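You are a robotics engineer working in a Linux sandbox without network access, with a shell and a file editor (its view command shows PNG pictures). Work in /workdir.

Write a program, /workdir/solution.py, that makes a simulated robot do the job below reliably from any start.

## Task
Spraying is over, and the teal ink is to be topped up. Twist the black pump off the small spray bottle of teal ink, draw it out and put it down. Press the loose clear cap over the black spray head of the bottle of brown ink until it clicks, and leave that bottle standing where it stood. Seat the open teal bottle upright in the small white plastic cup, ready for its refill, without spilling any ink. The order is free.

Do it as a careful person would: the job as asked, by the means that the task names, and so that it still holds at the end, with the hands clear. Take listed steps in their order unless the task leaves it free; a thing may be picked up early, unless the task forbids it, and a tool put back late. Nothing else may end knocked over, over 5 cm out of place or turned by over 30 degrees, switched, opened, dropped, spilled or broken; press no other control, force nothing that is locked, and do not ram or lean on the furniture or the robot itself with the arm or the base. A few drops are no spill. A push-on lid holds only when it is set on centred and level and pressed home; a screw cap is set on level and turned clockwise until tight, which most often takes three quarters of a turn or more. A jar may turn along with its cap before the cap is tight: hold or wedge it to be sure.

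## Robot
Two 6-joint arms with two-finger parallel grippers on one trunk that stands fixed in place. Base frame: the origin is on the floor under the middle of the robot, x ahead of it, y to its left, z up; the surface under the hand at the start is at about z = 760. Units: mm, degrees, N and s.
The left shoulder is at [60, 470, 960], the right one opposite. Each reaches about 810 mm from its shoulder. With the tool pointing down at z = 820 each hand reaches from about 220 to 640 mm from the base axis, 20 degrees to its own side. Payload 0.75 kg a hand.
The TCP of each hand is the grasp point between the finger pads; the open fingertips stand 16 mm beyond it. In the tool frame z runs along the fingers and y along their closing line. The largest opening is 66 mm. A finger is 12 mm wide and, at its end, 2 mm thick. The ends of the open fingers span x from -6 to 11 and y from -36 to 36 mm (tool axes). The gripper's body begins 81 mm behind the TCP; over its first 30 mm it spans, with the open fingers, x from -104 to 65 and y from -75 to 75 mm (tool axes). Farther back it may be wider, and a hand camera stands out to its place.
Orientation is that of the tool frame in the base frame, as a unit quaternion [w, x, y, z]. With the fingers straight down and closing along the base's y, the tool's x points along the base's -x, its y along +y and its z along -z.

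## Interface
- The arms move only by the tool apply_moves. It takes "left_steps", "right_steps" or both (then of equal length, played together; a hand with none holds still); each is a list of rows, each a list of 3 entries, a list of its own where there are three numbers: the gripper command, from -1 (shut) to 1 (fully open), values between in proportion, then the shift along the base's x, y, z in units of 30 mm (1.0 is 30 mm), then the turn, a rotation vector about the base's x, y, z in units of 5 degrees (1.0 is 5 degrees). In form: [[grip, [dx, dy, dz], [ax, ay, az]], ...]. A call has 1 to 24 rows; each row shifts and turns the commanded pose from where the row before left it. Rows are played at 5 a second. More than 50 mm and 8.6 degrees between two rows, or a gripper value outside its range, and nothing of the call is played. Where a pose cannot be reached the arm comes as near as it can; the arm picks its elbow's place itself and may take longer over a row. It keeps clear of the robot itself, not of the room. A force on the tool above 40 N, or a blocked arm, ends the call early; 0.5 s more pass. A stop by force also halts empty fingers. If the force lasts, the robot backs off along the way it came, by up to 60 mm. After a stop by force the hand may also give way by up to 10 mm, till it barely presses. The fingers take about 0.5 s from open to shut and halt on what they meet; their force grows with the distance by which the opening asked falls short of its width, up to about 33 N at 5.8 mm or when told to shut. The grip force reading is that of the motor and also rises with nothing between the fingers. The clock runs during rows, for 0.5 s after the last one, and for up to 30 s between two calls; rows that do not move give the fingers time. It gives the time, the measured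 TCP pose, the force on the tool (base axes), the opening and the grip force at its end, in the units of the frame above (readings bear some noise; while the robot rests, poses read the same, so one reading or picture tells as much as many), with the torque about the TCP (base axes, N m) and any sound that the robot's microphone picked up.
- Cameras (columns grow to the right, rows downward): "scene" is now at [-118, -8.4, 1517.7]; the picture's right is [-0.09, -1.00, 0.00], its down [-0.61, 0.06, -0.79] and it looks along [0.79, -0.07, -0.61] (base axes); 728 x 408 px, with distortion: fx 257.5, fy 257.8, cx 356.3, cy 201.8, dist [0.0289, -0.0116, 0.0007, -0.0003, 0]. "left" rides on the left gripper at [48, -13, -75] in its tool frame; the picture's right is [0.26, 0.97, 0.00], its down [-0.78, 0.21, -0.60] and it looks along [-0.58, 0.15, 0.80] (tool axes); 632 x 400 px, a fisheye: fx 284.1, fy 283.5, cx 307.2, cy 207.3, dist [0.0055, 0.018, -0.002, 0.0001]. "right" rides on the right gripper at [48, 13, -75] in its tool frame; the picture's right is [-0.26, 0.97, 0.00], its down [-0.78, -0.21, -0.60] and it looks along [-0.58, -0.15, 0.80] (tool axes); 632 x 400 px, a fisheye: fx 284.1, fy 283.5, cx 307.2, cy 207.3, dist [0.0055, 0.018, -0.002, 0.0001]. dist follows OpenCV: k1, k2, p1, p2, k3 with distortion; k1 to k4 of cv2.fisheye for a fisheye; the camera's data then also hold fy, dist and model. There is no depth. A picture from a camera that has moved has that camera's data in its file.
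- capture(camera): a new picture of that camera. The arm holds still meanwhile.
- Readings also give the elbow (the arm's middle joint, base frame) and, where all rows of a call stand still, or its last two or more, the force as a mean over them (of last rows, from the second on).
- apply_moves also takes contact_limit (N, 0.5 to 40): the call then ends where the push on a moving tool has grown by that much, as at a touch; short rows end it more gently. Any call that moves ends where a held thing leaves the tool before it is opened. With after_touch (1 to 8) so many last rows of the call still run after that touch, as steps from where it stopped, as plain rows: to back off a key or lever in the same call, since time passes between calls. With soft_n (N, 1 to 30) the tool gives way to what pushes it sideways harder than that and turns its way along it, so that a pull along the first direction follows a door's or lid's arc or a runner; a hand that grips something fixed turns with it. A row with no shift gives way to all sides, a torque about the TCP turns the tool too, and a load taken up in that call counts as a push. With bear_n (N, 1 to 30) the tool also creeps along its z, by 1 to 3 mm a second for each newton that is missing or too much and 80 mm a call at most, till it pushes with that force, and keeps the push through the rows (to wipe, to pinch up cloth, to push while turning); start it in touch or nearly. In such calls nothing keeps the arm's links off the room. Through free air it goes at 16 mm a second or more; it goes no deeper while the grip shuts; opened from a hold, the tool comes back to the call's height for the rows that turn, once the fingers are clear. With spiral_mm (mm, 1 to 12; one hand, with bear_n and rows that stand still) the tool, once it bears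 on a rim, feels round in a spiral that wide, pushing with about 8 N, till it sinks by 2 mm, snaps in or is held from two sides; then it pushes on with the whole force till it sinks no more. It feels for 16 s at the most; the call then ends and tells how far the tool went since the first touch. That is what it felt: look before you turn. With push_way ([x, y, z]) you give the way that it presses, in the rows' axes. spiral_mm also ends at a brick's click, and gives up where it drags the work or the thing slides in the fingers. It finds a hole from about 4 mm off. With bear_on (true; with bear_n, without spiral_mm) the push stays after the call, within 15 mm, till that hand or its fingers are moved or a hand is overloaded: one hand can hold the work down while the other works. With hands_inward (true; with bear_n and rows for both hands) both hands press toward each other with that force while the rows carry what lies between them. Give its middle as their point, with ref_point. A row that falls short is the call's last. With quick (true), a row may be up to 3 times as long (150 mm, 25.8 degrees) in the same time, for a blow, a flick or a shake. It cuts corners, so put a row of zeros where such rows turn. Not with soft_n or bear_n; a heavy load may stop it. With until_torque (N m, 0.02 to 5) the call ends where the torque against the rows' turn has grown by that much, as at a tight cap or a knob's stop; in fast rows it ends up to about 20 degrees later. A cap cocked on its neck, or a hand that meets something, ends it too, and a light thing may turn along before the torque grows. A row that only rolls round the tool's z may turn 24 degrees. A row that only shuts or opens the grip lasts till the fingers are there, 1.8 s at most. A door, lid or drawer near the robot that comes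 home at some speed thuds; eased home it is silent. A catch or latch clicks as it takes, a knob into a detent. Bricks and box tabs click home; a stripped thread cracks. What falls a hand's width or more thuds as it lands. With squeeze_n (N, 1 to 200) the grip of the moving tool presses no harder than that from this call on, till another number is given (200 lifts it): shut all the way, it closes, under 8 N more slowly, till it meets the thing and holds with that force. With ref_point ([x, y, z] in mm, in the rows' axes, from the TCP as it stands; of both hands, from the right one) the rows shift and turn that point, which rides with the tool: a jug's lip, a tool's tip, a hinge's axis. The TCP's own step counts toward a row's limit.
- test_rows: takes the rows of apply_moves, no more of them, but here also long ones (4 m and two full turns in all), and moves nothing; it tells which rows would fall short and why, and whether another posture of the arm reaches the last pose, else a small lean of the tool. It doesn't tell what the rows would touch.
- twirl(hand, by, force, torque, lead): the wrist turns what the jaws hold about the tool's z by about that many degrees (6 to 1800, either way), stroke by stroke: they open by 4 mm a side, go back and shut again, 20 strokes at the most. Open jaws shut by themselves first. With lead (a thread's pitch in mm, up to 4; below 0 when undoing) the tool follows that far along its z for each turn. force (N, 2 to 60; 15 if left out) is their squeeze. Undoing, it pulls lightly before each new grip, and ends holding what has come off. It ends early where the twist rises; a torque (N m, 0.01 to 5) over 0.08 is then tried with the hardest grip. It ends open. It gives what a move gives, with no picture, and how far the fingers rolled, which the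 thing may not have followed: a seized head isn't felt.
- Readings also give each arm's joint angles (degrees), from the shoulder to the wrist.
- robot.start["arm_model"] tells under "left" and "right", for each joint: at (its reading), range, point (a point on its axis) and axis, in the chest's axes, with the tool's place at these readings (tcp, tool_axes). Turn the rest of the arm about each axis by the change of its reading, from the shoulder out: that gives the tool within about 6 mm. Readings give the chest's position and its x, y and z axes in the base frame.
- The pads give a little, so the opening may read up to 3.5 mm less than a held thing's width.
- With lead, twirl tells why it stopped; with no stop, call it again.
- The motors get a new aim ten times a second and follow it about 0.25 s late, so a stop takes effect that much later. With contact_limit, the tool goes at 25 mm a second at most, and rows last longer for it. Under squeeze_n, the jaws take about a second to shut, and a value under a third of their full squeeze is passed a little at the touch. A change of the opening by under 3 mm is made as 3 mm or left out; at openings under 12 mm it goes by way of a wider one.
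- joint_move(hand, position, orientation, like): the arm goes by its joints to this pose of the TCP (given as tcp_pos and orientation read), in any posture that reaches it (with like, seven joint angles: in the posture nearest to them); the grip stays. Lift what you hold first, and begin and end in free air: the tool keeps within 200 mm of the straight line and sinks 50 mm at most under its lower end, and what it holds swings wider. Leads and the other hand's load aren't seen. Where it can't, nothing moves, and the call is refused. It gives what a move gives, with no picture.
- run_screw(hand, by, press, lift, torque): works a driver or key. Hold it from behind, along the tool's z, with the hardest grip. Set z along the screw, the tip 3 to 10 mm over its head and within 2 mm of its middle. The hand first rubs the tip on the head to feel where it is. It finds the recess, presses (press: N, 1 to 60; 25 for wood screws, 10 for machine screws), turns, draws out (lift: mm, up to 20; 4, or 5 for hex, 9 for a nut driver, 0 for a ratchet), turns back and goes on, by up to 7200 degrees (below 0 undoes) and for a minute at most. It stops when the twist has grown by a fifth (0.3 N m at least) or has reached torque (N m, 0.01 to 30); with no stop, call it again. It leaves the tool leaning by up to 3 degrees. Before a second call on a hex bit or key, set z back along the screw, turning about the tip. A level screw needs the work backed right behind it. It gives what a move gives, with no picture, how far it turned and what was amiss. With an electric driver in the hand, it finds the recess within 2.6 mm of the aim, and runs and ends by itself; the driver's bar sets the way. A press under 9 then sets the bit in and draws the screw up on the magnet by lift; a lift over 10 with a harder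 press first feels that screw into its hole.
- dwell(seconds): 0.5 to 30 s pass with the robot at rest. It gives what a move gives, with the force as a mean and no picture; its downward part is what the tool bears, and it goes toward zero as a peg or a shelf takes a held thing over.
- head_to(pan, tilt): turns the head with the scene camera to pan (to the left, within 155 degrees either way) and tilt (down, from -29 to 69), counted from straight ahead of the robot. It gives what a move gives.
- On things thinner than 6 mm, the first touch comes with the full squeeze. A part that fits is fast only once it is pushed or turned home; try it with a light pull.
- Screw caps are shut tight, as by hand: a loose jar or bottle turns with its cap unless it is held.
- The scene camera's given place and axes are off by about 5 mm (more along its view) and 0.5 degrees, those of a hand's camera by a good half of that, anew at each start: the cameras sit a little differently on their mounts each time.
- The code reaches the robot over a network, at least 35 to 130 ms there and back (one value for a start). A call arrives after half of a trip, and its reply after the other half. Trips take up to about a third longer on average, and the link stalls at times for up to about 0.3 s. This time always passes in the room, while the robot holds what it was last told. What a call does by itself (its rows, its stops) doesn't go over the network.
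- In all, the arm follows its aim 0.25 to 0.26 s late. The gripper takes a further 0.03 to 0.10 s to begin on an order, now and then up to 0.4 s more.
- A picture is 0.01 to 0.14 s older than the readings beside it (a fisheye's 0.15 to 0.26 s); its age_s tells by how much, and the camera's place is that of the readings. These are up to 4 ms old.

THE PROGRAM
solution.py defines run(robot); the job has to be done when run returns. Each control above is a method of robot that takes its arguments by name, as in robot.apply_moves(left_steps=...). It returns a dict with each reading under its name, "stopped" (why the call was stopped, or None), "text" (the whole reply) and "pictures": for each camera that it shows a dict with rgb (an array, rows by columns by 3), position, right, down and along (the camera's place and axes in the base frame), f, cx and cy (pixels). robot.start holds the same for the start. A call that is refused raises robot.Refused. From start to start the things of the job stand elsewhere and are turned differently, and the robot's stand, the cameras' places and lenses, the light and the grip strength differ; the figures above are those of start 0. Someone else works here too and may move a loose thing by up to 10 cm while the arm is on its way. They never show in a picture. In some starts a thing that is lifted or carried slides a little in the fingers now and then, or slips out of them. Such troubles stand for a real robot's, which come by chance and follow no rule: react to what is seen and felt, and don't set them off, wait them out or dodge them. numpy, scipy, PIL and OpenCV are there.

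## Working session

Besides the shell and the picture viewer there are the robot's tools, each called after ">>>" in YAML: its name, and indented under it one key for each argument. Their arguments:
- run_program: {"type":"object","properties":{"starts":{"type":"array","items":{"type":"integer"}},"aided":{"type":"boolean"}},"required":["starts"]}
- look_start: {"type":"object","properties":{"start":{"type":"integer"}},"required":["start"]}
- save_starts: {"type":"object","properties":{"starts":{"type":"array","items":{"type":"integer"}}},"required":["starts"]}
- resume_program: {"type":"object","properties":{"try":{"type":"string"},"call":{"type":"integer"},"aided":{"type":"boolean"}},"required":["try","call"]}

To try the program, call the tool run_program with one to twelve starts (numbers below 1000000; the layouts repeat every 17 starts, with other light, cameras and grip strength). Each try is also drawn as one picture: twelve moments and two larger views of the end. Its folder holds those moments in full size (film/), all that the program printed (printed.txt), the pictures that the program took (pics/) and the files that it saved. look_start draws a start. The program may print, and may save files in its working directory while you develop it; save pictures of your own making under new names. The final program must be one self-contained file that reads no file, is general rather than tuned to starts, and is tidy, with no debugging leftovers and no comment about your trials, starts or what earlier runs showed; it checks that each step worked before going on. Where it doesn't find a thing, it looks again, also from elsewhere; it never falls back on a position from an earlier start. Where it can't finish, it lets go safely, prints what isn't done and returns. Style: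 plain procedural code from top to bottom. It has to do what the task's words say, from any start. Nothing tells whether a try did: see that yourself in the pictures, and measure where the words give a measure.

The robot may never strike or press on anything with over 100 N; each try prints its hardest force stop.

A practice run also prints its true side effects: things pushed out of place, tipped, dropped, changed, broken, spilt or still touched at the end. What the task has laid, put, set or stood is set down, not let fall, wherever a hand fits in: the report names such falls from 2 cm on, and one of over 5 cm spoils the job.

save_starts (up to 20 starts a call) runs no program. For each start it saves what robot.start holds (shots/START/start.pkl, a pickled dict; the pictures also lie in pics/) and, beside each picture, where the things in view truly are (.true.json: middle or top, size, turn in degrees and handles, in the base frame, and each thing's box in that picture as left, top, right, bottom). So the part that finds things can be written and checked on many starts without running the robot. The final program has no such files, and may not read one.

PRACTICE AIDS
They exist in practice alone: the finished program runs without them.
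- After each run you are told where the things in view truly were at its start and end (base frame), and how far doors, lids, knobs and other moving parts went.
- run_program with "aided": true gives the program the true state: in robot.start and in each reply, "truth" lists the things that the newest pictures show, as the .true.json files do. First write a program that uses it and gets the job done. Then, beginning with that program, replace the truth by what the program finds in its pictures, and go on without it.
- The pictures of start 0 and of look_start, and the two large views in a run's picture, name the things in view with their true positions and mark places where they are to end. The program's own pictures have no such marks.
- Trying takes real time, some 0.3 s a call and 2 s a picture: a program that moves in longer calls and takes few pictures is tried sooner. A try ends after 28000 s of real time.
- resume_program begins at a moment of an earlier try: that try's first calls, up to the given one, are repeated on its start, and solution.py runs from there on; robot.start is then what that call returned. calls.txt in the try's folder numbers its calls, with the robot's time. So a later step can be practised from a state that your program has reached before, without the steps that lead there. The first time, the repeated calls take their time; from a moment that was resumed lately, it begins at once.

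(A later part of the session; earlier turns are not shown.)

View /workdir/pics/sheet.png

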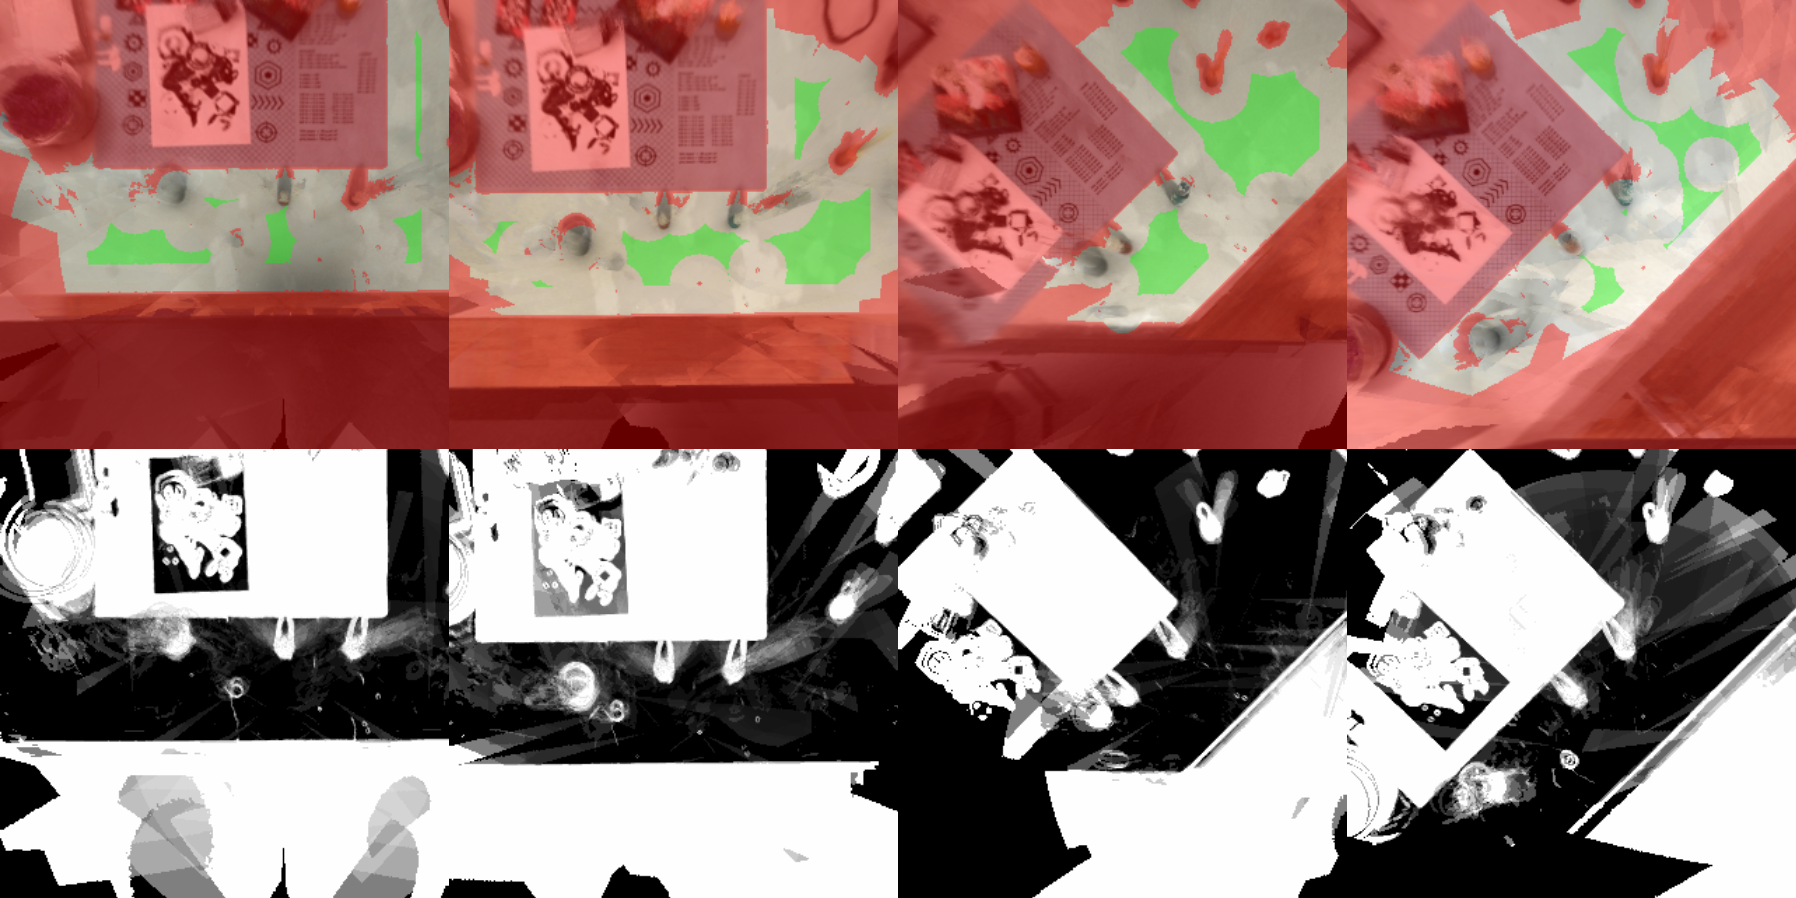

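```bash
cd /workdir; ls; wc -l src/*.py dev/*.py; cat src/10_head.py src/20_kin.py
```

```text
__pycache__
build.sh
dev
pics
runs
shots
solution.py
src
start0
    41 src/10_head.py
   236 src/20_kin.py
   216 src/30_cam.py
   158 src/40_see.py
    25 src/45_bare.py
    78 src/50_plan.py
    35 src/55_moves.py
   133 src/60_take.py
   191 src/70_job.py
    65 dev/a1.py
    34 dev/a2.py
    38 dev/a3.py
    66 dev/ba.py
    14 dev/bare.py
    84 dev/base.py
    56 dev/cal2.py
     8 dev/calls.py
    41 dev/e1.py
    20 dev/e2.py
    21 dev/e3.py
    22 dev/e4.py
     9 dev/e5.py
    17 dev/e6.py
    21 dev/edges.py
    28 dev/fit1.py
    35 dev/fitkin.py
    43 dev/geo.py
    32 dev/icp.py
    44 dev/icp2.py
     9 dev/last.py
    13 dev/layouts.py
    12 dev/lib.py
    14 dev/mat.py
    28 dev/off.py
    30 dev/ov.py
     3 dev/r.py
    16 dev/sheet.py
    22 dev/side.py
    24 dev/stiff.py
    14 dev/t1.py
    39 dev/tap.py
    17 dev/tips.py
    15 dev/tplan.py
    11 dev/v1.py
    15 dev/v2.py
    16 dev/wide.py
  2109 total
"""Cap the brown ink mister, take the pump off the teal one and seat it in the white cup.

The joints read some degrees off, so the program first calibrates both arms and all
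cameras on the print of the table. From then on it plans in true base coordinates,
measures each thing again just before it touches it, and looks at what the fingers hold.
Units are mm, degrees, N and s.
"""
import itertools

import cv2
import numpy as np
from scipy.optimize import least_squares
from scipy.spatial.transform import Rotation

TABLE = 760.0
UP = np.array([0.0, 0.0, 1.0])
HANDS = ("left", "right")
OTHER = {"left": "right", "right": "left"}
SIDE = {"left": 1.0, "right": -1.0}
SHOULDER = {"left": np.array([60.0, 470.0, 960.0]), "right": np.array([60.0, -470.0, 960.0])}
PLATFORM_FRONT, PLATFORM_TOP = 182.0, 835.0

JOINTS = [0, 1, 3, 4, 5, 6]
STIFFNESS = np.array([4.0, 3.7, 8.0, 8.0, 8.0, 8.0])  # N m for each degree
WRIST_TO_TCP = 200.0
FULL_OPENING = 66.0
FINGERTIP = np.array([8.6, 33.0, 15.5])

# Radius and height that each thing takes up on the table.
BULK = {"teal": (15, 112), "brown": (15, 112), "cap": (12, 31), "cup": (31, 55), "pump": (60, 27)}
# Heights on the things, from their feet.
CAP_GRASP, COLLAR_GRASP, BODY_GRASP, SHOULDER_GRASP, SEAT_TOP = 22.0, 83.0, 22.0, 58.0, 88.0
GRASP_OPENING, DRAW = 52.0, 85.0

state = {}


class Failure(Exception):
    """A step could not be done."""


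# ---------------------------------------------------------------- geometry and arm model

def unit(v):
    return v / (np.linalg.norm(v, axis=-1, keepdims=True) + 1e-12)


def turn(rotvec):
    """Rotation matrix of a rotation vector in degrees."""
    return cv2.Rodrigues(np.radians(np.asarray(rotvec, float)))[0]


def turn_between(start, end):
    return np.degrees(Rotation.from_matrix(end @ start.T).as_rotvec())


def angle_between(a, b):
    return np.degrees(np.arccos(np.clip(unit(a) @ unit(b), -1, 1)))


def square_up(axes):
    u, _, v = np.linalg.svd(axes)
    return u @ v


def bearing(hand, point):
    return np.degrees(np.arctan2(point[1] - SHOULDER[hand][1], point[0] - SHOULDER[hand][0]))


def tool_axes(yaw, tilt=0.0, roll=0.0):
    """Fingers down, leaned by tilt toward the direction yaw, and rolled about themselves."""
    return turn([0, 0, yaw]) @ turn([0, -tilt, 0]) @ np.diag([-1.0, 1.0, -1.0]) @ turn([0, 0, roll])


def forward(hand, q):
    """Tool position, tool axes and Jacobian (per radian) for six joint angles."""
    model = state["model"][hand]
    axes, shift, directions, points = np.eye(3), np.array([0.0, 0.0, SHOULDER[hand][2]]), [], []
    for axis, point, change in zip(model["axis"], model["point"], q - model["at"]):
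        directions.append(axes @ axis)
        points.append(axes @ point + shift)
        step = turn(axis * change)
        shift = shift + axes @ (point - step @ point)
        axes = axes @ step
    position = axes @ model["tcp"] + shift
    jacobian = np.vstack([np.cross(directions, position - np.array(points)).T, np.array(directions).T])
    return position, axes @ model["axes"], jacobian


def true_pose(hand, q):
    return forward(hand, q + state["offset"][hand])[:2]


def inverse(hand, position, axes, q):
    """Motor angles near q that truly put the tool at this pose, or None."""
    q = np.array(q, float)
    weight = np.array([1, 1, 1, 200, 200, 200.0])
    for _ in range(40):
        now, now_axes, jacobian = forward(hand, q + state["offset"][hand])
        error = np.r_[position - now, np.radians(turn_between(now_axes, axes))] * weight
        if np.linalg.norm(error) < 0.03:
            return q
        jacobian = jacobian * weight[:, None]
        step = np.degrees(np.linalg.solve(jacobian.T @ jacobian + 4 * np.eye(6), jacobian.T @ error))
        q += step * min(1.0, 25 / np.abs(step).max())
    return None


# ---------------------------------------------------------------- readings and motion

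def begin(robot):
    state.clear()
    state.update(robot=robot, reply=robot.start, model={}, offset={}, command={}, grip={}, mount={},
                 camera_fix={name: np.zeros(6) for name in HANDS + ("scene",)}, things={}, held={},
                 heard="")
    for hand in HANDS:
        given = robot.start["arm_model"][hand]
        state["model"][hand] = {
            "axis": unit(np.array(given["axis"], float)[JOINTS]), "point": np.array(given["point"], float)[JOINTS],
            "at": np.array(given["at"], float)[JOINTS], "range": np.array(given["range"], float)[JOINTS],
            "tcp": np.array(given["tcp"], float), "axes": square_up(np.array(given["tool_axes"], float).T)}
        state["offset"][hand] = np.zeros(6)
        state["grip"][hand] = 1.0
        state["command"][hand] = angles(hand)
        position, axes, _ = forward(hand, angles(hand))
        place, view_axes = given_place(robot.start["pictures"][hand])
        state["mount"][hand] = (axes.T @ (place - position), axes.T @ view_axes)


def call(control, **arguments):
    reply = getattr(state["robot"], control)(**arguments)
    if "left_tcp_pos" in reply:
        state["reply"] = reply
    state["heard"] += "".join(line for line in reply["text"].splitlines() if line.startswith("heard"))
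    return reply


def angles(hand):
    """Motor angles, refined by the finer reading of the tool's position."""
    q = np.array(state["reply"][hand + "_joint angles"], float)[JOINTS]
    position, _, jacobian = forward(hand, q)
    jacobian = np.radians(jacobian[:3])
    error = np.array(state["reply"][hand + "_tcp_pos"]) - position
    return q + jacobian.T @ np.linalg.solve(jacobian @ jacobian.T + 25 * np.eye(3), error)


def pose(hand):
    return true_pose(hand, angles(hand))


def opening(hand):
    return float(state["reply"][hand + "_grip_width"])


def friction(hand, q):
    """By how much a command has to lead each joint to drag it backward and forward."""
    position, axes, _ = forward(hand, q)
    reach = np.linalg.norm((position - WRIST_TO_TCP * axes[:, 2] - SHOULDER[hand])[:2]) / 1000
    return np.array([[-0.16, -0.19 - 5.0 * reach, -0.78, -0.25, -0.25, -0.3],
                     [0.16, 0.7 - 1.9 * reach, 0.0, 0.25, 0.25, 0.3]])


def travel(hand, q):
    """Swing the arm by its joints through free air."""
    position, axes, _ = forward(hand, q)
    x, y, z, w = Rotation.from_matrix(axes).as_quat()
    state["command"][hand] = q
    reply = call("joint_move", hand=hand, position=position.tolist(), orientation=[w, x, y, z],
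                 like=np.insert(q, 2, 0.0).tolist())
    check_stop(hand, reply)


def check_stop(hand, reply):
    if reply["stopped"]:
        state["command"][hand] = angles(hand) + friction(hand, angles(hand)).mean(0)
        raise Failure("the %s hand was stopped: %s" % (hand, reply["stopped"]))


def play(hand, commands, **options):
    """Send commanded joint angles, one set a row. Returns the last reply."""
    position, axes, _ = forward(hand, state["command"][hand])
    rows = []
    for q in commands:
        goal, goal_axes, _ = forward(hand, q)
        shift, rotation = goal - position, turn_between(axes, goal_axes)
        parts = int(max(np.linalg.norm(shift) / 48, np.linalg.norm(rotation) / 8.4)) + 1
        rows += [[state["grip"][hand], (shift / parts / 30).tolist(), (rotation / parts / 5).tolist()]] * parts
        position, axes = goal, goal_axes
    state["command"][hand] = commands[-1]
    for first in range(0, len(rows), 24):
        reply = call("apply_moves", **{hand + "_steps": rows[first:first + 24]}, **options)
        check_stop(hand, reply)
    return reply


def relax(hand):
    """Put the command in the middle of the friction, where the joints neither push nor creep."""
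    q = angles(hand)
    play(hand, [q + friction(hand, q).mean(0)])


def follow(hand, path, force=None):
    """Follow motor angles, leading each joint through its friction and bearing down with a force."""
    last = angles(hand)
    back, ahead = friction(hand, last)
    share = np.clip((state["command"][hand] - last - back) / (ahead - back), 0, 1) if force is None else np.full(6, 0.5)
    commands = []
    for q in path:
        back, ahead = friction(hand, q)
        share = np.clip(share + 5 * (q - last), 0, 1)
        push = 0.0
        if force is not None:
            share[1] = 1.0
            push = -forward(hand, q)[2][2] / 1000 * force / STIFFNESS
        commands.append(q + back + share * (ahead - back) + push)
        last = q
    play(hand, commands)


def line(hand, position, axes, step=15.0, start=None):
    """Motor angles along the straight line from where the tool is to a pose, easing out at the end."""
    q = angles(hand) if start is None else start
    origin, origin_axes = true_pose(hand, q)
    rotation = turn_between(origin_axes, axes)
    count = int(1.5 * max(np.linalg.norm(position - origin) / step, np.linalg.norm(rotation) / 6)) + 1
    path = []
    for part in (1 - np.cos(np.pi * np.arange(1, count + 1) / count)) / 2:
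        q = inverse(hand, origin + part * (position - origin), turn(part * rotation) @ origin_axes, q)
        if q is None:
            raise Failure("the %s hand cannot reach %s" % (hand, np.round(position)))
        path.append(q)
    return path


def settle(hand, goal, within):
    """Nudge the joints until the tool rests within so many mm of where these angles put it."""
    position, axes = true_pose(hand, goal)
    for _ in range(10):
        q = angles(hand)
        now, now_axes, jacobian = forward(hand, q + state["offset"][hand])
        miss, lean = position - now, np.linalg.norm(turn_between(now_axes, axes))
        DEBUG2("   settle", hand, np.round(miss, 1), round(lean, 2), np.round(goal - q, 2))
        if np.linalg.norm(miss * [1, 1, 0.6]) < within and lean < max(1.0, within):
            break
        if q[1] - state["command"][hand][1] < -friction(hand, q)[1, 1] - 1.0:
            relax(hand)
            raise Failure("the %s hand has met something on its way down" % hand)
        aim = np.where(np.abs(goal - q) > [0, 0, 0, 0.6, 0.6, 0.6], goal, q)
        aim[:3] += np.degrees(np.linalg.solve(jacobian[:3, :3], position - true_pose(hand, aim)[0]))
        change = aim - q
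        back, ahead = friction(hand, q)
        margin = 0.08 * (ahead - back)
        command = state["command"][hand]
        command = np.where(change > 0.02, np.maximum(command, q + ahead - margin) + 0.75 * change,
                           np.where(change < -0.02, np.minimum(command, q + back + margin) + 0.75 * change,
                                    np.clip(command, q + back + 2 * margin, q + ahead - 2 * margin)))
        play(hand, [command])


def move(hand, position, axes=None, step=15.0, within=None):
    """Take the tool straight to a true pose; step is the way per row."""
    path = line(hand, np.asarray(position, float), pose(hand)[1] if axes is None else axes, step)
    follow(hand, path)
    if within:
        settle(hand, path[-1], within)
    relax(hand)
    DEBUG2("   moved", hand, np.round(position - pose(hand)[0], 1))


def set_grip(hand, width, squeeze=200):
    """Open to a width, or with width 0 shut with this force. Returns the opening reached."""
    state["grip"][hand] = float(np.clip(2 * width / FULL_OPENING - 1, -1, 1))
    rows = [[state["grip"][hand], [0, 0, 0], [0, 0, 0]]] * (2 if width else 4)
    check_stop(hand, call("apply_moves", **{hand + "_steps": rows}, squeeze_n=squeeze))
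    return opening(hand)
```

```bash
cd /workdir; cat src/30_cam.py src/40_see.py src/45_bare.py
```

```text
# ---------------------------------------------------------------- cameras

def given_place(picture):
    axes = np.stack([picture["right"], picture["down"], picture["along"]], 1)
    return np.array(picture["position"], float), square_up(axes)


def snap(camera):
    """A picture with the arm at rest, and all that is needed to tell where it was taken."""
    picture = call("capture", camera=camera)["pictures"][camera]
    view = {"camera": camera, "picture": picture, "rgb": np.asarray(picture["rgb"]).astype(np.float32)}
    view["grey"] = view["rgb"].mean(2)
    if camera != "scene":
        view["q"], view["opening"] = angles(camera), opening(camera)
    return view


def look(camera):
    if camera != "scene":
        call("dwell", seconds=0.6)
    view = snap(camera)
    view["place"] = camera_place(view, state["offset"], state["camera_fix"])
    return view


def mounted(place, axes, fix):
    return place + axes @ fix[:3], axes @ turn(fix[3:])


def camera_place(view, offsets, fixes):
    """True position and axes of a view's camera under a calibration."""
    camera = view["camera"]
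    if camera == "scene":
        return mounted(*given_place(view["picture"]), fixes[camera])
    position, axes, _ = forward(camera, view["q"] + offsets[camera])
    place, view_axes = mounted(*state["mount"][camera], fixes[camera])
    return position + axes @ place, axes @ view_axes


def project(view, points, place=None):
    """Pixels (column, row) of points in the base frame."""
    position, axes = place or view["place"]
    picture = view["picture"]
    x, y, z = np.moveaxis((points - position) @ axes, -1, 0)
    k = picture["dist"]
    if picture["model"] == "fisheye":
        radius = np.hypot(x, y) + 1e-9
        theta = np.arctan2(radius, z)
        t = theta ** 2
        scale = theta * (1 + t * (k[0] + t * (k[1] + t * (k[2] + t * k[3])))) / radius
        u, v = x * scale, y * scale
    else:
        a, b = x / np.maximum(z, 1e-3), y / np.maximum(z, 1e-3)
        t = np.minimum(a * a + b * b, 3.5)
        scale = 1 + t * (k[0] + t * (k[1] + t * k[4]))
        u = a * scale + 2 * k[2] * a * b + k[3] * (t + 2 * a * a)
        v = b * scale + k[2] * (t + 2 * b * b) + 2 * k[3] * a * b
    return np.stack([picture["f"] * u + picture["cx"] - 0.5, picture["fy"] * v + picture["cy"] - 0.5], -1)


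def sample(image, pixels):
    """Interpolated image values at pixels of any shape; 0 outside the image."""
    flat = np.clip(pixels, -9, 9999).reshape(-1, 2).astype(np.float32)
    count = len(flat)
    flat = np.resize(flat, (-(-count // 1024), 1024, 2))
    values = cv2.remap(image, flat, None, cv2.INTER_LINEAR)
    return values.reshape((-1,) + image.shape[2:])[:count].reshape(pixels.shape[:-1] + image.shape[2:])


def table_grid(centre, half, step, height=TABLE):
    ticks = np.arange(-half, half + step / 2, step)
    x, y = np.meshgrid(centre[0] + ticks, centre[1] + ticks, indexing="ij")
    return np.stack([x, y, np.full_like(x, height)], -1)


# ---------------------------------------------------------------- calibration

PRINT_HEIGHT = TABLE + 2.0
# Postures for the survey: bearing from the work's, then the other joints.
SURVEY = [(0, -2, 88, 0, 85, 0), (14, 22, 66, -25, 80, 45), (-14, 24, 64, 25, 85, -45), (0, 27, 73, 0, 50, 0),
          (12, 5, 104, -35, 50, 50), (-12, 8, 100, 35, 50, -50), (0, 30, 42, 0, 105, 0), (0, 14, 92, 0, 78, 0),
          (15, -8, 104, 0, 106, 0), (-15, -4, 112, 0, 92, 0)]


def table_features(view, centre):
    """Features of the picture as laid flat on the table: their rays, places and descriptors."""
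    step = 1.3
    grid = table_grid(centre, 520, step, PRINT_HEIGHT)
    pixels = project(view, grid)
    position, axes = view["place"]
    dark = cv2.morphologyEx((view["grey"] < 0.42 * np.percentile(view["grey"], 75)).astype(np.uint8),
                            cv2.MORPH_OPEN, np.ones((9, 9)))
    clear = 1.0 - cv2.dilate(dark, np.ones((7, 7))).astype(np.float32)
    mask = (sample(clear, pixels) > 0.99) & (unit(grid - position)[..., 2] < -0.27)
    flat = sample(view["grey"], pixels).astype(np.uint8)
    keys, descriptors = cv2.SIFT_create(900, contrastThreshold=0.03).detectAndCompute(flat, mask.astype(np.uint8))
    places = grid[0, 0] + step * np.array([(key.pt[1] - 0.25, key.pt[0] - 0.25, 0) for key in keys]).reshape(-1, 3)
    return unit((places - position) @ axes), places[:, :2], descriptors


def table_matches(views, centre, gate):
    """Rows of (first view, second view, ray in the first, ray in the second) for shared features."""
    features = [table_features(view, centre) for view in views]
    found = []
    for i, j in itertools.combinations(range(len(views)), 2):
        (rays_a, places_a, words_a), (rays_b, places_b, words_b) = features[i], features[j]
        if min(len(rays_a), len(rays_b)) < 10:
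            continue
        pairs = np.array([(m.queryIdx, m.trainIdx) for m, n in cv2.BFMatcher().knnMatch(words_a, words_b, k=2)
                          if m.distance < 0.8 * n.distance], int).reshape(-1, 2)
        pairs = pairs[np.linalg.norm(places_a[pairs[:, 0]] - places_b[pairs[:, 1]], axis=1) < gate]
        if len(pairs) < 9:
            continue
        fitted, fits = cv2.findHomography(places_a[pairs[:, 0]], places_b[pairs[:, 1]], cv2.RANSAC, 2.5)
        if fitted is None or fits.sum() < 9:
            continue
        pairs = pairs[fits.ravel() > 0]
        found += [np.r_[i, j, rays_a[a], rays_b[b]] for a, b in pairs[::len(pairs) // 30 + 1]]
    return np.array(found).reshape(-1, 8)


def fingertip_pixels(views):
    """Where the two open fingertips show, from views of one hand with changing backgrounds."""
    grey = np.percentile([view["grey"] for view in views], 60, axis=0).astype(np.float32)
    tips = []
    for side in (-1, 1):
        tip = FINGERTIP * [1, side, 1]
        near, behind = project(views[0], np.array([tip, tip + [-2, 3 * side, -10]]), state["mount"][views[0]["camera"]])
        way = unit(near - behind)
        ticks = np.arange(-26, 26, 0.2)
        pixels = near + np.stack(np.meshgrid(ticks, ticks), -1)
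        patch = sample(grey, pixels)
        finger = patch < (0.6 * np.percentile(patch, 4) + 0.4 * np.percentile(patch, 70))
        labels = cv2.connectedComponents(finger.astype(np.uint8))[1]
        points = pixels[labels == np.bincount(labels[finger]).argmax()]
        tips.append(points[np.argmax(points @ way)])
    return np.array(tips)


def calibrate(views, centre):
    """Fit the joint offsets and camera mounts so that all views agree on the table's print."""
    cameras = HANDS + ("scene",)
    own = {hand: [view for view in views if view["camera"] == hand] for hand in HANDS}
    tips = {hand: fingertip_pixels(own[hand]) for hand in HANDS}
    spread = np.r_[[1.0, 0.7, 0.7, 2.5, 2.5, 2.5] * 2, [2, 2, 2, 0.3, 0.3, 0.3] * 2, [4, 4, 6, 0.5, 0.5, 0.5]]

    def unpack(x):
        parts = x.reshape(5, 6)
        return dict(zip(HANDS, parts[:2])), dict(zip(cameras, parts[2:]))

    def residuals(x, matches):
        offsets, fixes = unpack(x)
        positions, axes = map(np.array, zip(*(camera_place(view, offsets, fixes) for view in views)))
        first, second = matches[:, :2].astype(int).T
        errors = []
        for i, j, a, b in ((first, second, matches[:, 2:5], matches[:, 5:]),
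                           (second, first, matches[:, 5:], matches[:, 2:5])):
            ray = np.einsum("nij,nj->ni", axes[i], a)
            point = positions[i] + ray * ((PRINT_HEIGHT - positions[i, 2]) / ray[:, 2])[:, None]
            errors.append(280 * (unit(np.einsum("nji,nj->ni", axes[j], point - positions[j])) - b))
        errors = np.hstack(errors)
        errors = 0.2 * errors / (1 + (errors ** 2).sum(1, keepdims=True) / 2) ** 0.3
        tip_errors = [project(own[hand][0], FINGERTIP * [[1, -1, 1], [1, 1, 1]],
                              mounted(*state["mount"][hand], fixes[hand])) - tips[hand] for hand in HANDS]
        return np.r_[errors.ravel(), TIPW * np.ravel(tip_errors), x / spread]

    x = np.zeros(30)
    for gate in (130, 12):
        matches = table_matches(views, centre, gate)
        fit = least_squares(residuals, x, args=(matches,), x_scale=spread, max_nfev=30)
        x = fit.x
        state["offset"], state["camera_fix"] = unpack(x)
        for view in views:
            view["place"] = camera_place(view, state["offset"], state["camera_fix"])
    counts = {name: sum(views[int(i)]["camera"] == name for i in matches[:, :2].ravel()) for name in cameras}
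    DEBUG("calibration", counts, np.round(x.reshape(5, 6), 2), "median", np.median(np.abs(fit.fun[:-38])) / .2, "tips", np.round(fit.fun[-38:-30] / TIPW, 1), np.round([tips[h] for h in HANDS], 1).tolist())
    return counts


def park(hand, away=25.0):
    """Draw the hand up and aside, out of the way of the other arm and the cameras."""
    travel(hand, np.array([state["work_bearing"][hand] - away, -22, 100, 0, 90, 0]))


def work_centre():
    """The middle of the work: the stretch of table before the printed mat."""
    start_pan = state["reply"]["head pan, tilt"][0]
    for pan in (0, 40, -40, 80, -80):
        call("head_to", pan=start_pan + pan, tilt=45)
        view = look("scene")
        grid = table_grid((500, 0), 1200, 10)
        red, green, blue = np.moveaxis(sample(view["rgb"] / np.median(view["rgb"], (0, 1)), project(view, grid)), -1, 0)
        mat = (np.minimum(green, blue) > 1.2 * red + 0.05) & ((grid - view["place"][0]) @ view["place"][1][:, 2] > 300)
        count, labels = cv2.connectedComponents(cv2.dilate(mat.astype(np.uint8), np.ones((7, 7))))
        if count > 1 and np.bincount(labels[mat]).max() > 350:
            middle = grid[mat & (labels == np.bincount(labels[mat]).argmax())].mean(0)
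            return middle - 270 * unit(middle * [1, 1, 0]), middle
    raise Failure("the work mat is not in sight")


def survey(centre):
    """Pictures of the work from many postures of both arms."""
    state["work_bearing"] = {hand: -SIDE[hand] * bearing(hand, centre) for hand in HANDS}
    for hand in HANDS:
        park(hand)
    offset = centre - given_place(state["robot"].start["pictures"]["scene"])[0]
    call("head_to", pan=float(np.degrees(np.arctan2(offset[1], offset[0]))), tilt=48)
    views = [look("scene")]
    for hand in HANDS:
        for posture in SURVEY:
            travel(hand, np.array(posture, float) + [state["work_bearing"][hand], 0, 0, 0, 0, 0])
            views.append(look(hand))
        park(hand)
    return views


# ---------------------------------------------------------------- seeing the things

def wall(low, high, radius, shade, top_radius=None, count=6):
    """Edge samples on both outlines of a round wall: height, radius, azimuth, kind, shade."""
    return [(z, r, side, 0, shade) for side in (-90, 90)
            for z, r in zip(np.linspace(low, high, count), np.linspace(radius, top_radius or radius, count))]


def arc(height, radius, first, last, shade, count=9):
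    """Edge samples on a ring, with the azimuth counted from the camera's side."""
    return [(height, radius, azimuth, 1, shade) for azimuth in np.linspace(first, last, count)]


# Shade is 1 where the wall's inside or what is above a ring is the darker, -1 the reverse, 0 unknown.
BODY = arc(47.6, 15.2, -65, 65, 1) + arc(50, 15, -65, 65, -1) + arc(14.4, 15.2, -65, 65, -1) + wall(14, 48, 15.1, 0)
COLLAR = wall(66.5, 79.5, 13.6, 1, count=8) + arc(65.3, 13.4, -70, 70, 1, 11)
HEAD = wall(94, 103, 7, 1) + arc(104.5, 6.4, 110, 250, -1)
SHAPES = {name: np.array(samples) for name, samples in {
    "brown": BODY + COLLAR + HEAD + wall(82, 87, 10.1, 1, count=3),
    "teal": BODY + COLLAR + HEAD + wall(84, 110, 11.3, 0, count=4) + arc(111.5, 10.7, 110, 250, 0, 6),
    "cap": wall(2, 29, 11.4, 0, count=12) + arc(0, 11.1, -75, 75, 0, 10) + arc(30.6, 11.1, 0, 345, 0, 24),
    "held cap": arc(0, 11.4, -65, 65, 0, 18) + arc(0, 10.6, 130, 230, 0, 6) + arc(31, 11.2, -50, 50, 0, 8)
    + arc(31, 11.3, 115, 245, 0, 18),
    "body": BODY + arc(11, 15, -65, 65, 0),
    "cup": wall(6, 52, 23.9, 0, 31.3, 8) + arc(55.8, 31.1, 0, 348, 0, 30) + arc(0.5, 23.2, -60, 60, 0, 6),
}.items()}
SURE = {"brown": 0.35, "teal": 0.35, "cap": 0.55, "cup": 0.5}
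INK = {"brown": 1, "teal": -1}


def view_mask(view):
    """1 where the picture shows the room, 0 where it shows the hand's own fingers or nothing."""
    if "mask" in view:
        return view["mask"]
    rows, columns = view["grey"].shape
    mask = np.zeros((rows, columns), np.uint8)
    mask[2:-2, 2:-2] = 1
    if view["camera"] != "scene":
        y, x = np.mgrid[:rows, :columns]
        mask[np.hypot(x - view["picture"]["cx"], y - view["picture"]["cy"]) > 305] = 0
        mount = mounted(*state["mount"][view["camera"]], state["camera_fix"][view["camera"]])
        for side in (-1, 1):
            pixels = project(view, finger_outline(view["opening"], side), mount)
            cv2.fillConvexPoly(mask, cv2.convexHull(np.round(pixels).astype(np.int32)), 0)
    view["mask"] = cv2.erode(mask, np.ones((3, 3))).astype(np.float32)
    return view["mask"]


def slopes(view, blur):
    """Gradients of the logarithmic picture: along columns and rows for each colour, and the mask."""
    if ("slopes", blur) not in view:
        image = np.log(cv2.GaussianBlur(view["rgb"], (0, 0), blur) + 20)
        gradients = [cv2.Sobel(image, -1, dx, 1 - dx, ksize=1, scale=1.25 * blur) for dx in (1, 0)]
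        view["slopes", blur] = [gradient * view_mask(view)[..., None] for gradient in gradients]
    return view["slopes", blur]


def edge_points(shape, feet, axes, eye):
    """Places and directions of a shape's edge samples, for many feet and axes, as seen from the eye."""
    height, radius, azimuth, ring, _ = shape.T
    away = eye - feet
    level = away - (away * axes).sum(-1, keepdims=True) * axes
    distance = np.linalg.norm(level, axis=-1, keepdims=True)
    front = unit(level)[:, None]
    across = np.cross(axes, unit(level))[:, None]
    grazing = np.sign(azimuth) * np.arccos(np.minimum(radius / distance, 1))
    angle = np.where(ring > 0, np.radians(azimuth), grazing)[..., None]
    outward = np.cos(angle) * front + np.sin(angle) * across
    points = feet[:, None] + height[:, None] * axes[:, None] + radius[:, None] * outward
    darker = np.where(ring[:, None] > 0, axes[:, None], -outward)
    along = np.where(ring[:, None] > 0, np.cos(angle) * across - np.sin(angle) * front, axes[:, None])
    return points, along, darker


def edge_score(view, shape, feet, axes, blur):
    """How well the picture's edges fit the shape at each of these poses, and how much of it is in view."""
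    points, along, darker = edge_points(shape, feet, np.broadcast_to(axes, feet.shape), view["place"][0])
    pixels = project(view, points)
    tangent = unit(project(view, points + 0.5 * along) - pixels)
    normal = tangent[..., ::-1] * [1, -1]
    normal *= np.sign(((project(view, points + 0.5 * darker) - pixels) * normal).sum(-1, keepdims=True))
    dx, dy = (sample(gradient, pixels) for gradient in slopes(view, blur))
    over = dx * normal[..., :1] + dy * normal[..., 1:]
    beside = dx * tangent[..., :1] + dy * tangent[..., 1:]
    size = np.linalg.norm(over, axis=-1)
    fit = np.where(shape[:, 4] == 0, size, -shape[:, 4] * over.sum(-1) / np.sqrt(3))
    softness = np.where(shape[:, 4] == 0, 0.04, 0.15)
    score = np.arcsinh(fit / softness) - np.arcsinh(np.linalg.norm(beside, axis=-1) / softness)
    return score.mean(-1), sample(view_mask(view), pixels).mean(-1)


def fit_shape(views, shape, foot, axis=UP, shifts=np.eye(3)[:2] * 4, leans=()):
    """Search round a pose, along the given shifts of the foot and leans of the axis, for the best fit."""
    random = np.random.default_rng(0)
    ways = np.array([np.r_[way, 0, 0, 0] for way in shifts] + [np.r_[way] for way in leans])
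    best, spread = np.zeros(len(ways)), np.eye(len(ways))
    for blur in (2.0, 2.0, 1.0, 1.0, 1.0, 1.0):
        tries = best + random.normal(size=(150 * len(ways), len(ways))) @ spread
        tries[0] = best
        poses = np.r_[foot, axis] + tries @ ways
        score = np.mean([edge_score(view, shape, poses[:, :3], unit(poses[:, 3:]), blur)[0] for view in views], 0)
        elite = tries[np.argsort(0.02 * (tries ** 2).sum(1) - score)[:12]]
        best = elite[0]
        spread = np.linalg.cholesky((elite - best).T @ (elite - best) / 8 + 0.04 * spread.T @ spread).T
    found = np.r_[foot, axis] + best @ ways
    return found[:3], unit(found[3:]), score.max()


def mean_score(views, shape, feet, blur):
    """The edge score of standing places over the views that show them; near views count for more."""
    total, weights = np.zeros(len(feet)), np.zeros(len(feet))
    for view in views:
        near = 1 / (1 + (np.linalg.norm(feet - view["place"][0], axis=1) / 380) ** 4)
        seen = (sample(view_mask(view), project(view, feet + shape[:, 0].mean() * UP)) > 0.5) & (near > 0.08)
        if seen.any():
            score, shown = edge_score(view, shape, feet[seen], UP, blur)
            total[seen] += near[seen] * score
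            weights[seen] += near[seen] * shown
    return total / (weights + 0.1 * len(views) ** 0.8)


def ink_tint(views, foot):
    """Above 0 where the ink and the label's rings are brown, below 0 where they are teal."""
    tints = []
    for view in views:
        points = edge_points(np.array(arc(6, 15, -40, 40, 0) + arc(48.8, 15.1, -40, 40, 0)), foot[None], UP[None],
                             view["place"][0])[0][0]
        pixels = project(view, points)
        colours = sample(view["rgb"] / np.median(view["rgb"][::4, ::4], (0, 1)), pixels)
        tints += [(red - green) / (red + green + 0.1) for red, green, _ in colours[sample(view_mask(view), pixels) > 0.99]]
    return np.mean(tints) if tints else 0.0


def search(name, views, centre, half):
    """Where a thing stands within a square of the table, or None."""
    shape = SHAPES[name]
    step = 4.0 if len(views) > 3 else 2.5
    grid = table_grid(centre, half, step)
    reach = np.min([np.linalg.norm((grid - SHOULDER[hand])[..., :2], axis=-1) for hand in HANDS], 0)
    inside = (reach < 790) & (grid[..., 0] > PLATFORM_FRONT)
    for other, foot in state["things"].items():
        if other != name and other in SHAPES:
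            inside &= np.linalg.norm(grid - foot, axis=-1) > 20
    scores = np.full(inside.shape, -1.0, np.float32)
    scores[inside] = mean_score(views, shape[::len(shape) // 14], grid[inside], 1.5 if len(views) > 3 else 2.5)
    peaks = inside & (scores >= cv2.dilate(scores, np.ones((5, 5))))
    places = grid[peaks][np.argsort(-scores[peaks])[:40], None] + table_grid((0, 0), 0.75 * step, step / 4, 0).reshape(-1, 3)
    scores = mean_score(views, shape, places.reshape(-1, 3), 1.0).reshape(len(places), -1)
    for best in np.argsort(-scores.max(1)):
        foot, score = places[best, scores[best].argmax()], scores[best].max()
        DEBUG("search", name, foot, score, ink_tint(views, foot) if name in INK else "", "next", np.sort(scores.max(1))[::-1][:4])
        if score < SURE[name]:
            break
        if name not in INK or INK[name] * ink_tint(views, foot) > 0:
            return foot
    return None


def map_table(views, centre):
    """For a grid on the table, the distance to the nearest thing, print or edge."""
    step = 3.0
    grid = table_grid(centre, 480, step)
    feet = np.array(list(state["things"].values()))
    nearest = np.linalg.norm(grid[:, :, None] - feet, axis=-1).min(-1)
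    odd, seen = np.zeros(nearest.shape), np.zeros(nearest.shape)
    for view in views:
        pixels = project(view, grid)
        ray = grid - view["place"][0]
        shown = (sample(view_mask(view), pixels) > 0.99) & (unit(ray)[..., 2] < -0.45)
        if (shown & (nearest < 90)).sum() < 300:
            continue
        colour = np.log(sample(cv2.GaussianBlur(view["rgb"], (0, 0), 1.2), pixels) + 15)
        slope = np.linalg.norm(np.gradient(colour.mean(2)), axis=0)
        colour -= np.median(colour[shown & (nearest < 90)], 0)
        odd += shown & ((np.ptp(colour, axis=2) > 0.13) | (np.abs(colour.mean(2)) > 0.5) | (slope > 0.03))
        seen += shown
    bare = (seen >= 3) & (odd < 0.5 * seen) & (grid[..., 0] > PLATFORM_FRONT)
    labels = cv2.connectedComponents((bare | (nearest < 45)).astype(np.uint8), connectivity=4)[1]
    bare = np.pad(labels == np.bincount(labels[nearest < 45]).argmax(), 1)
    state["table"] = grid, step * cv2.distanceTransform(bare.astype(np.uint8), cv2.DIST_L2, 5)[1:-1, 1:-1]
    return odd / (seen + 1e-6)
```

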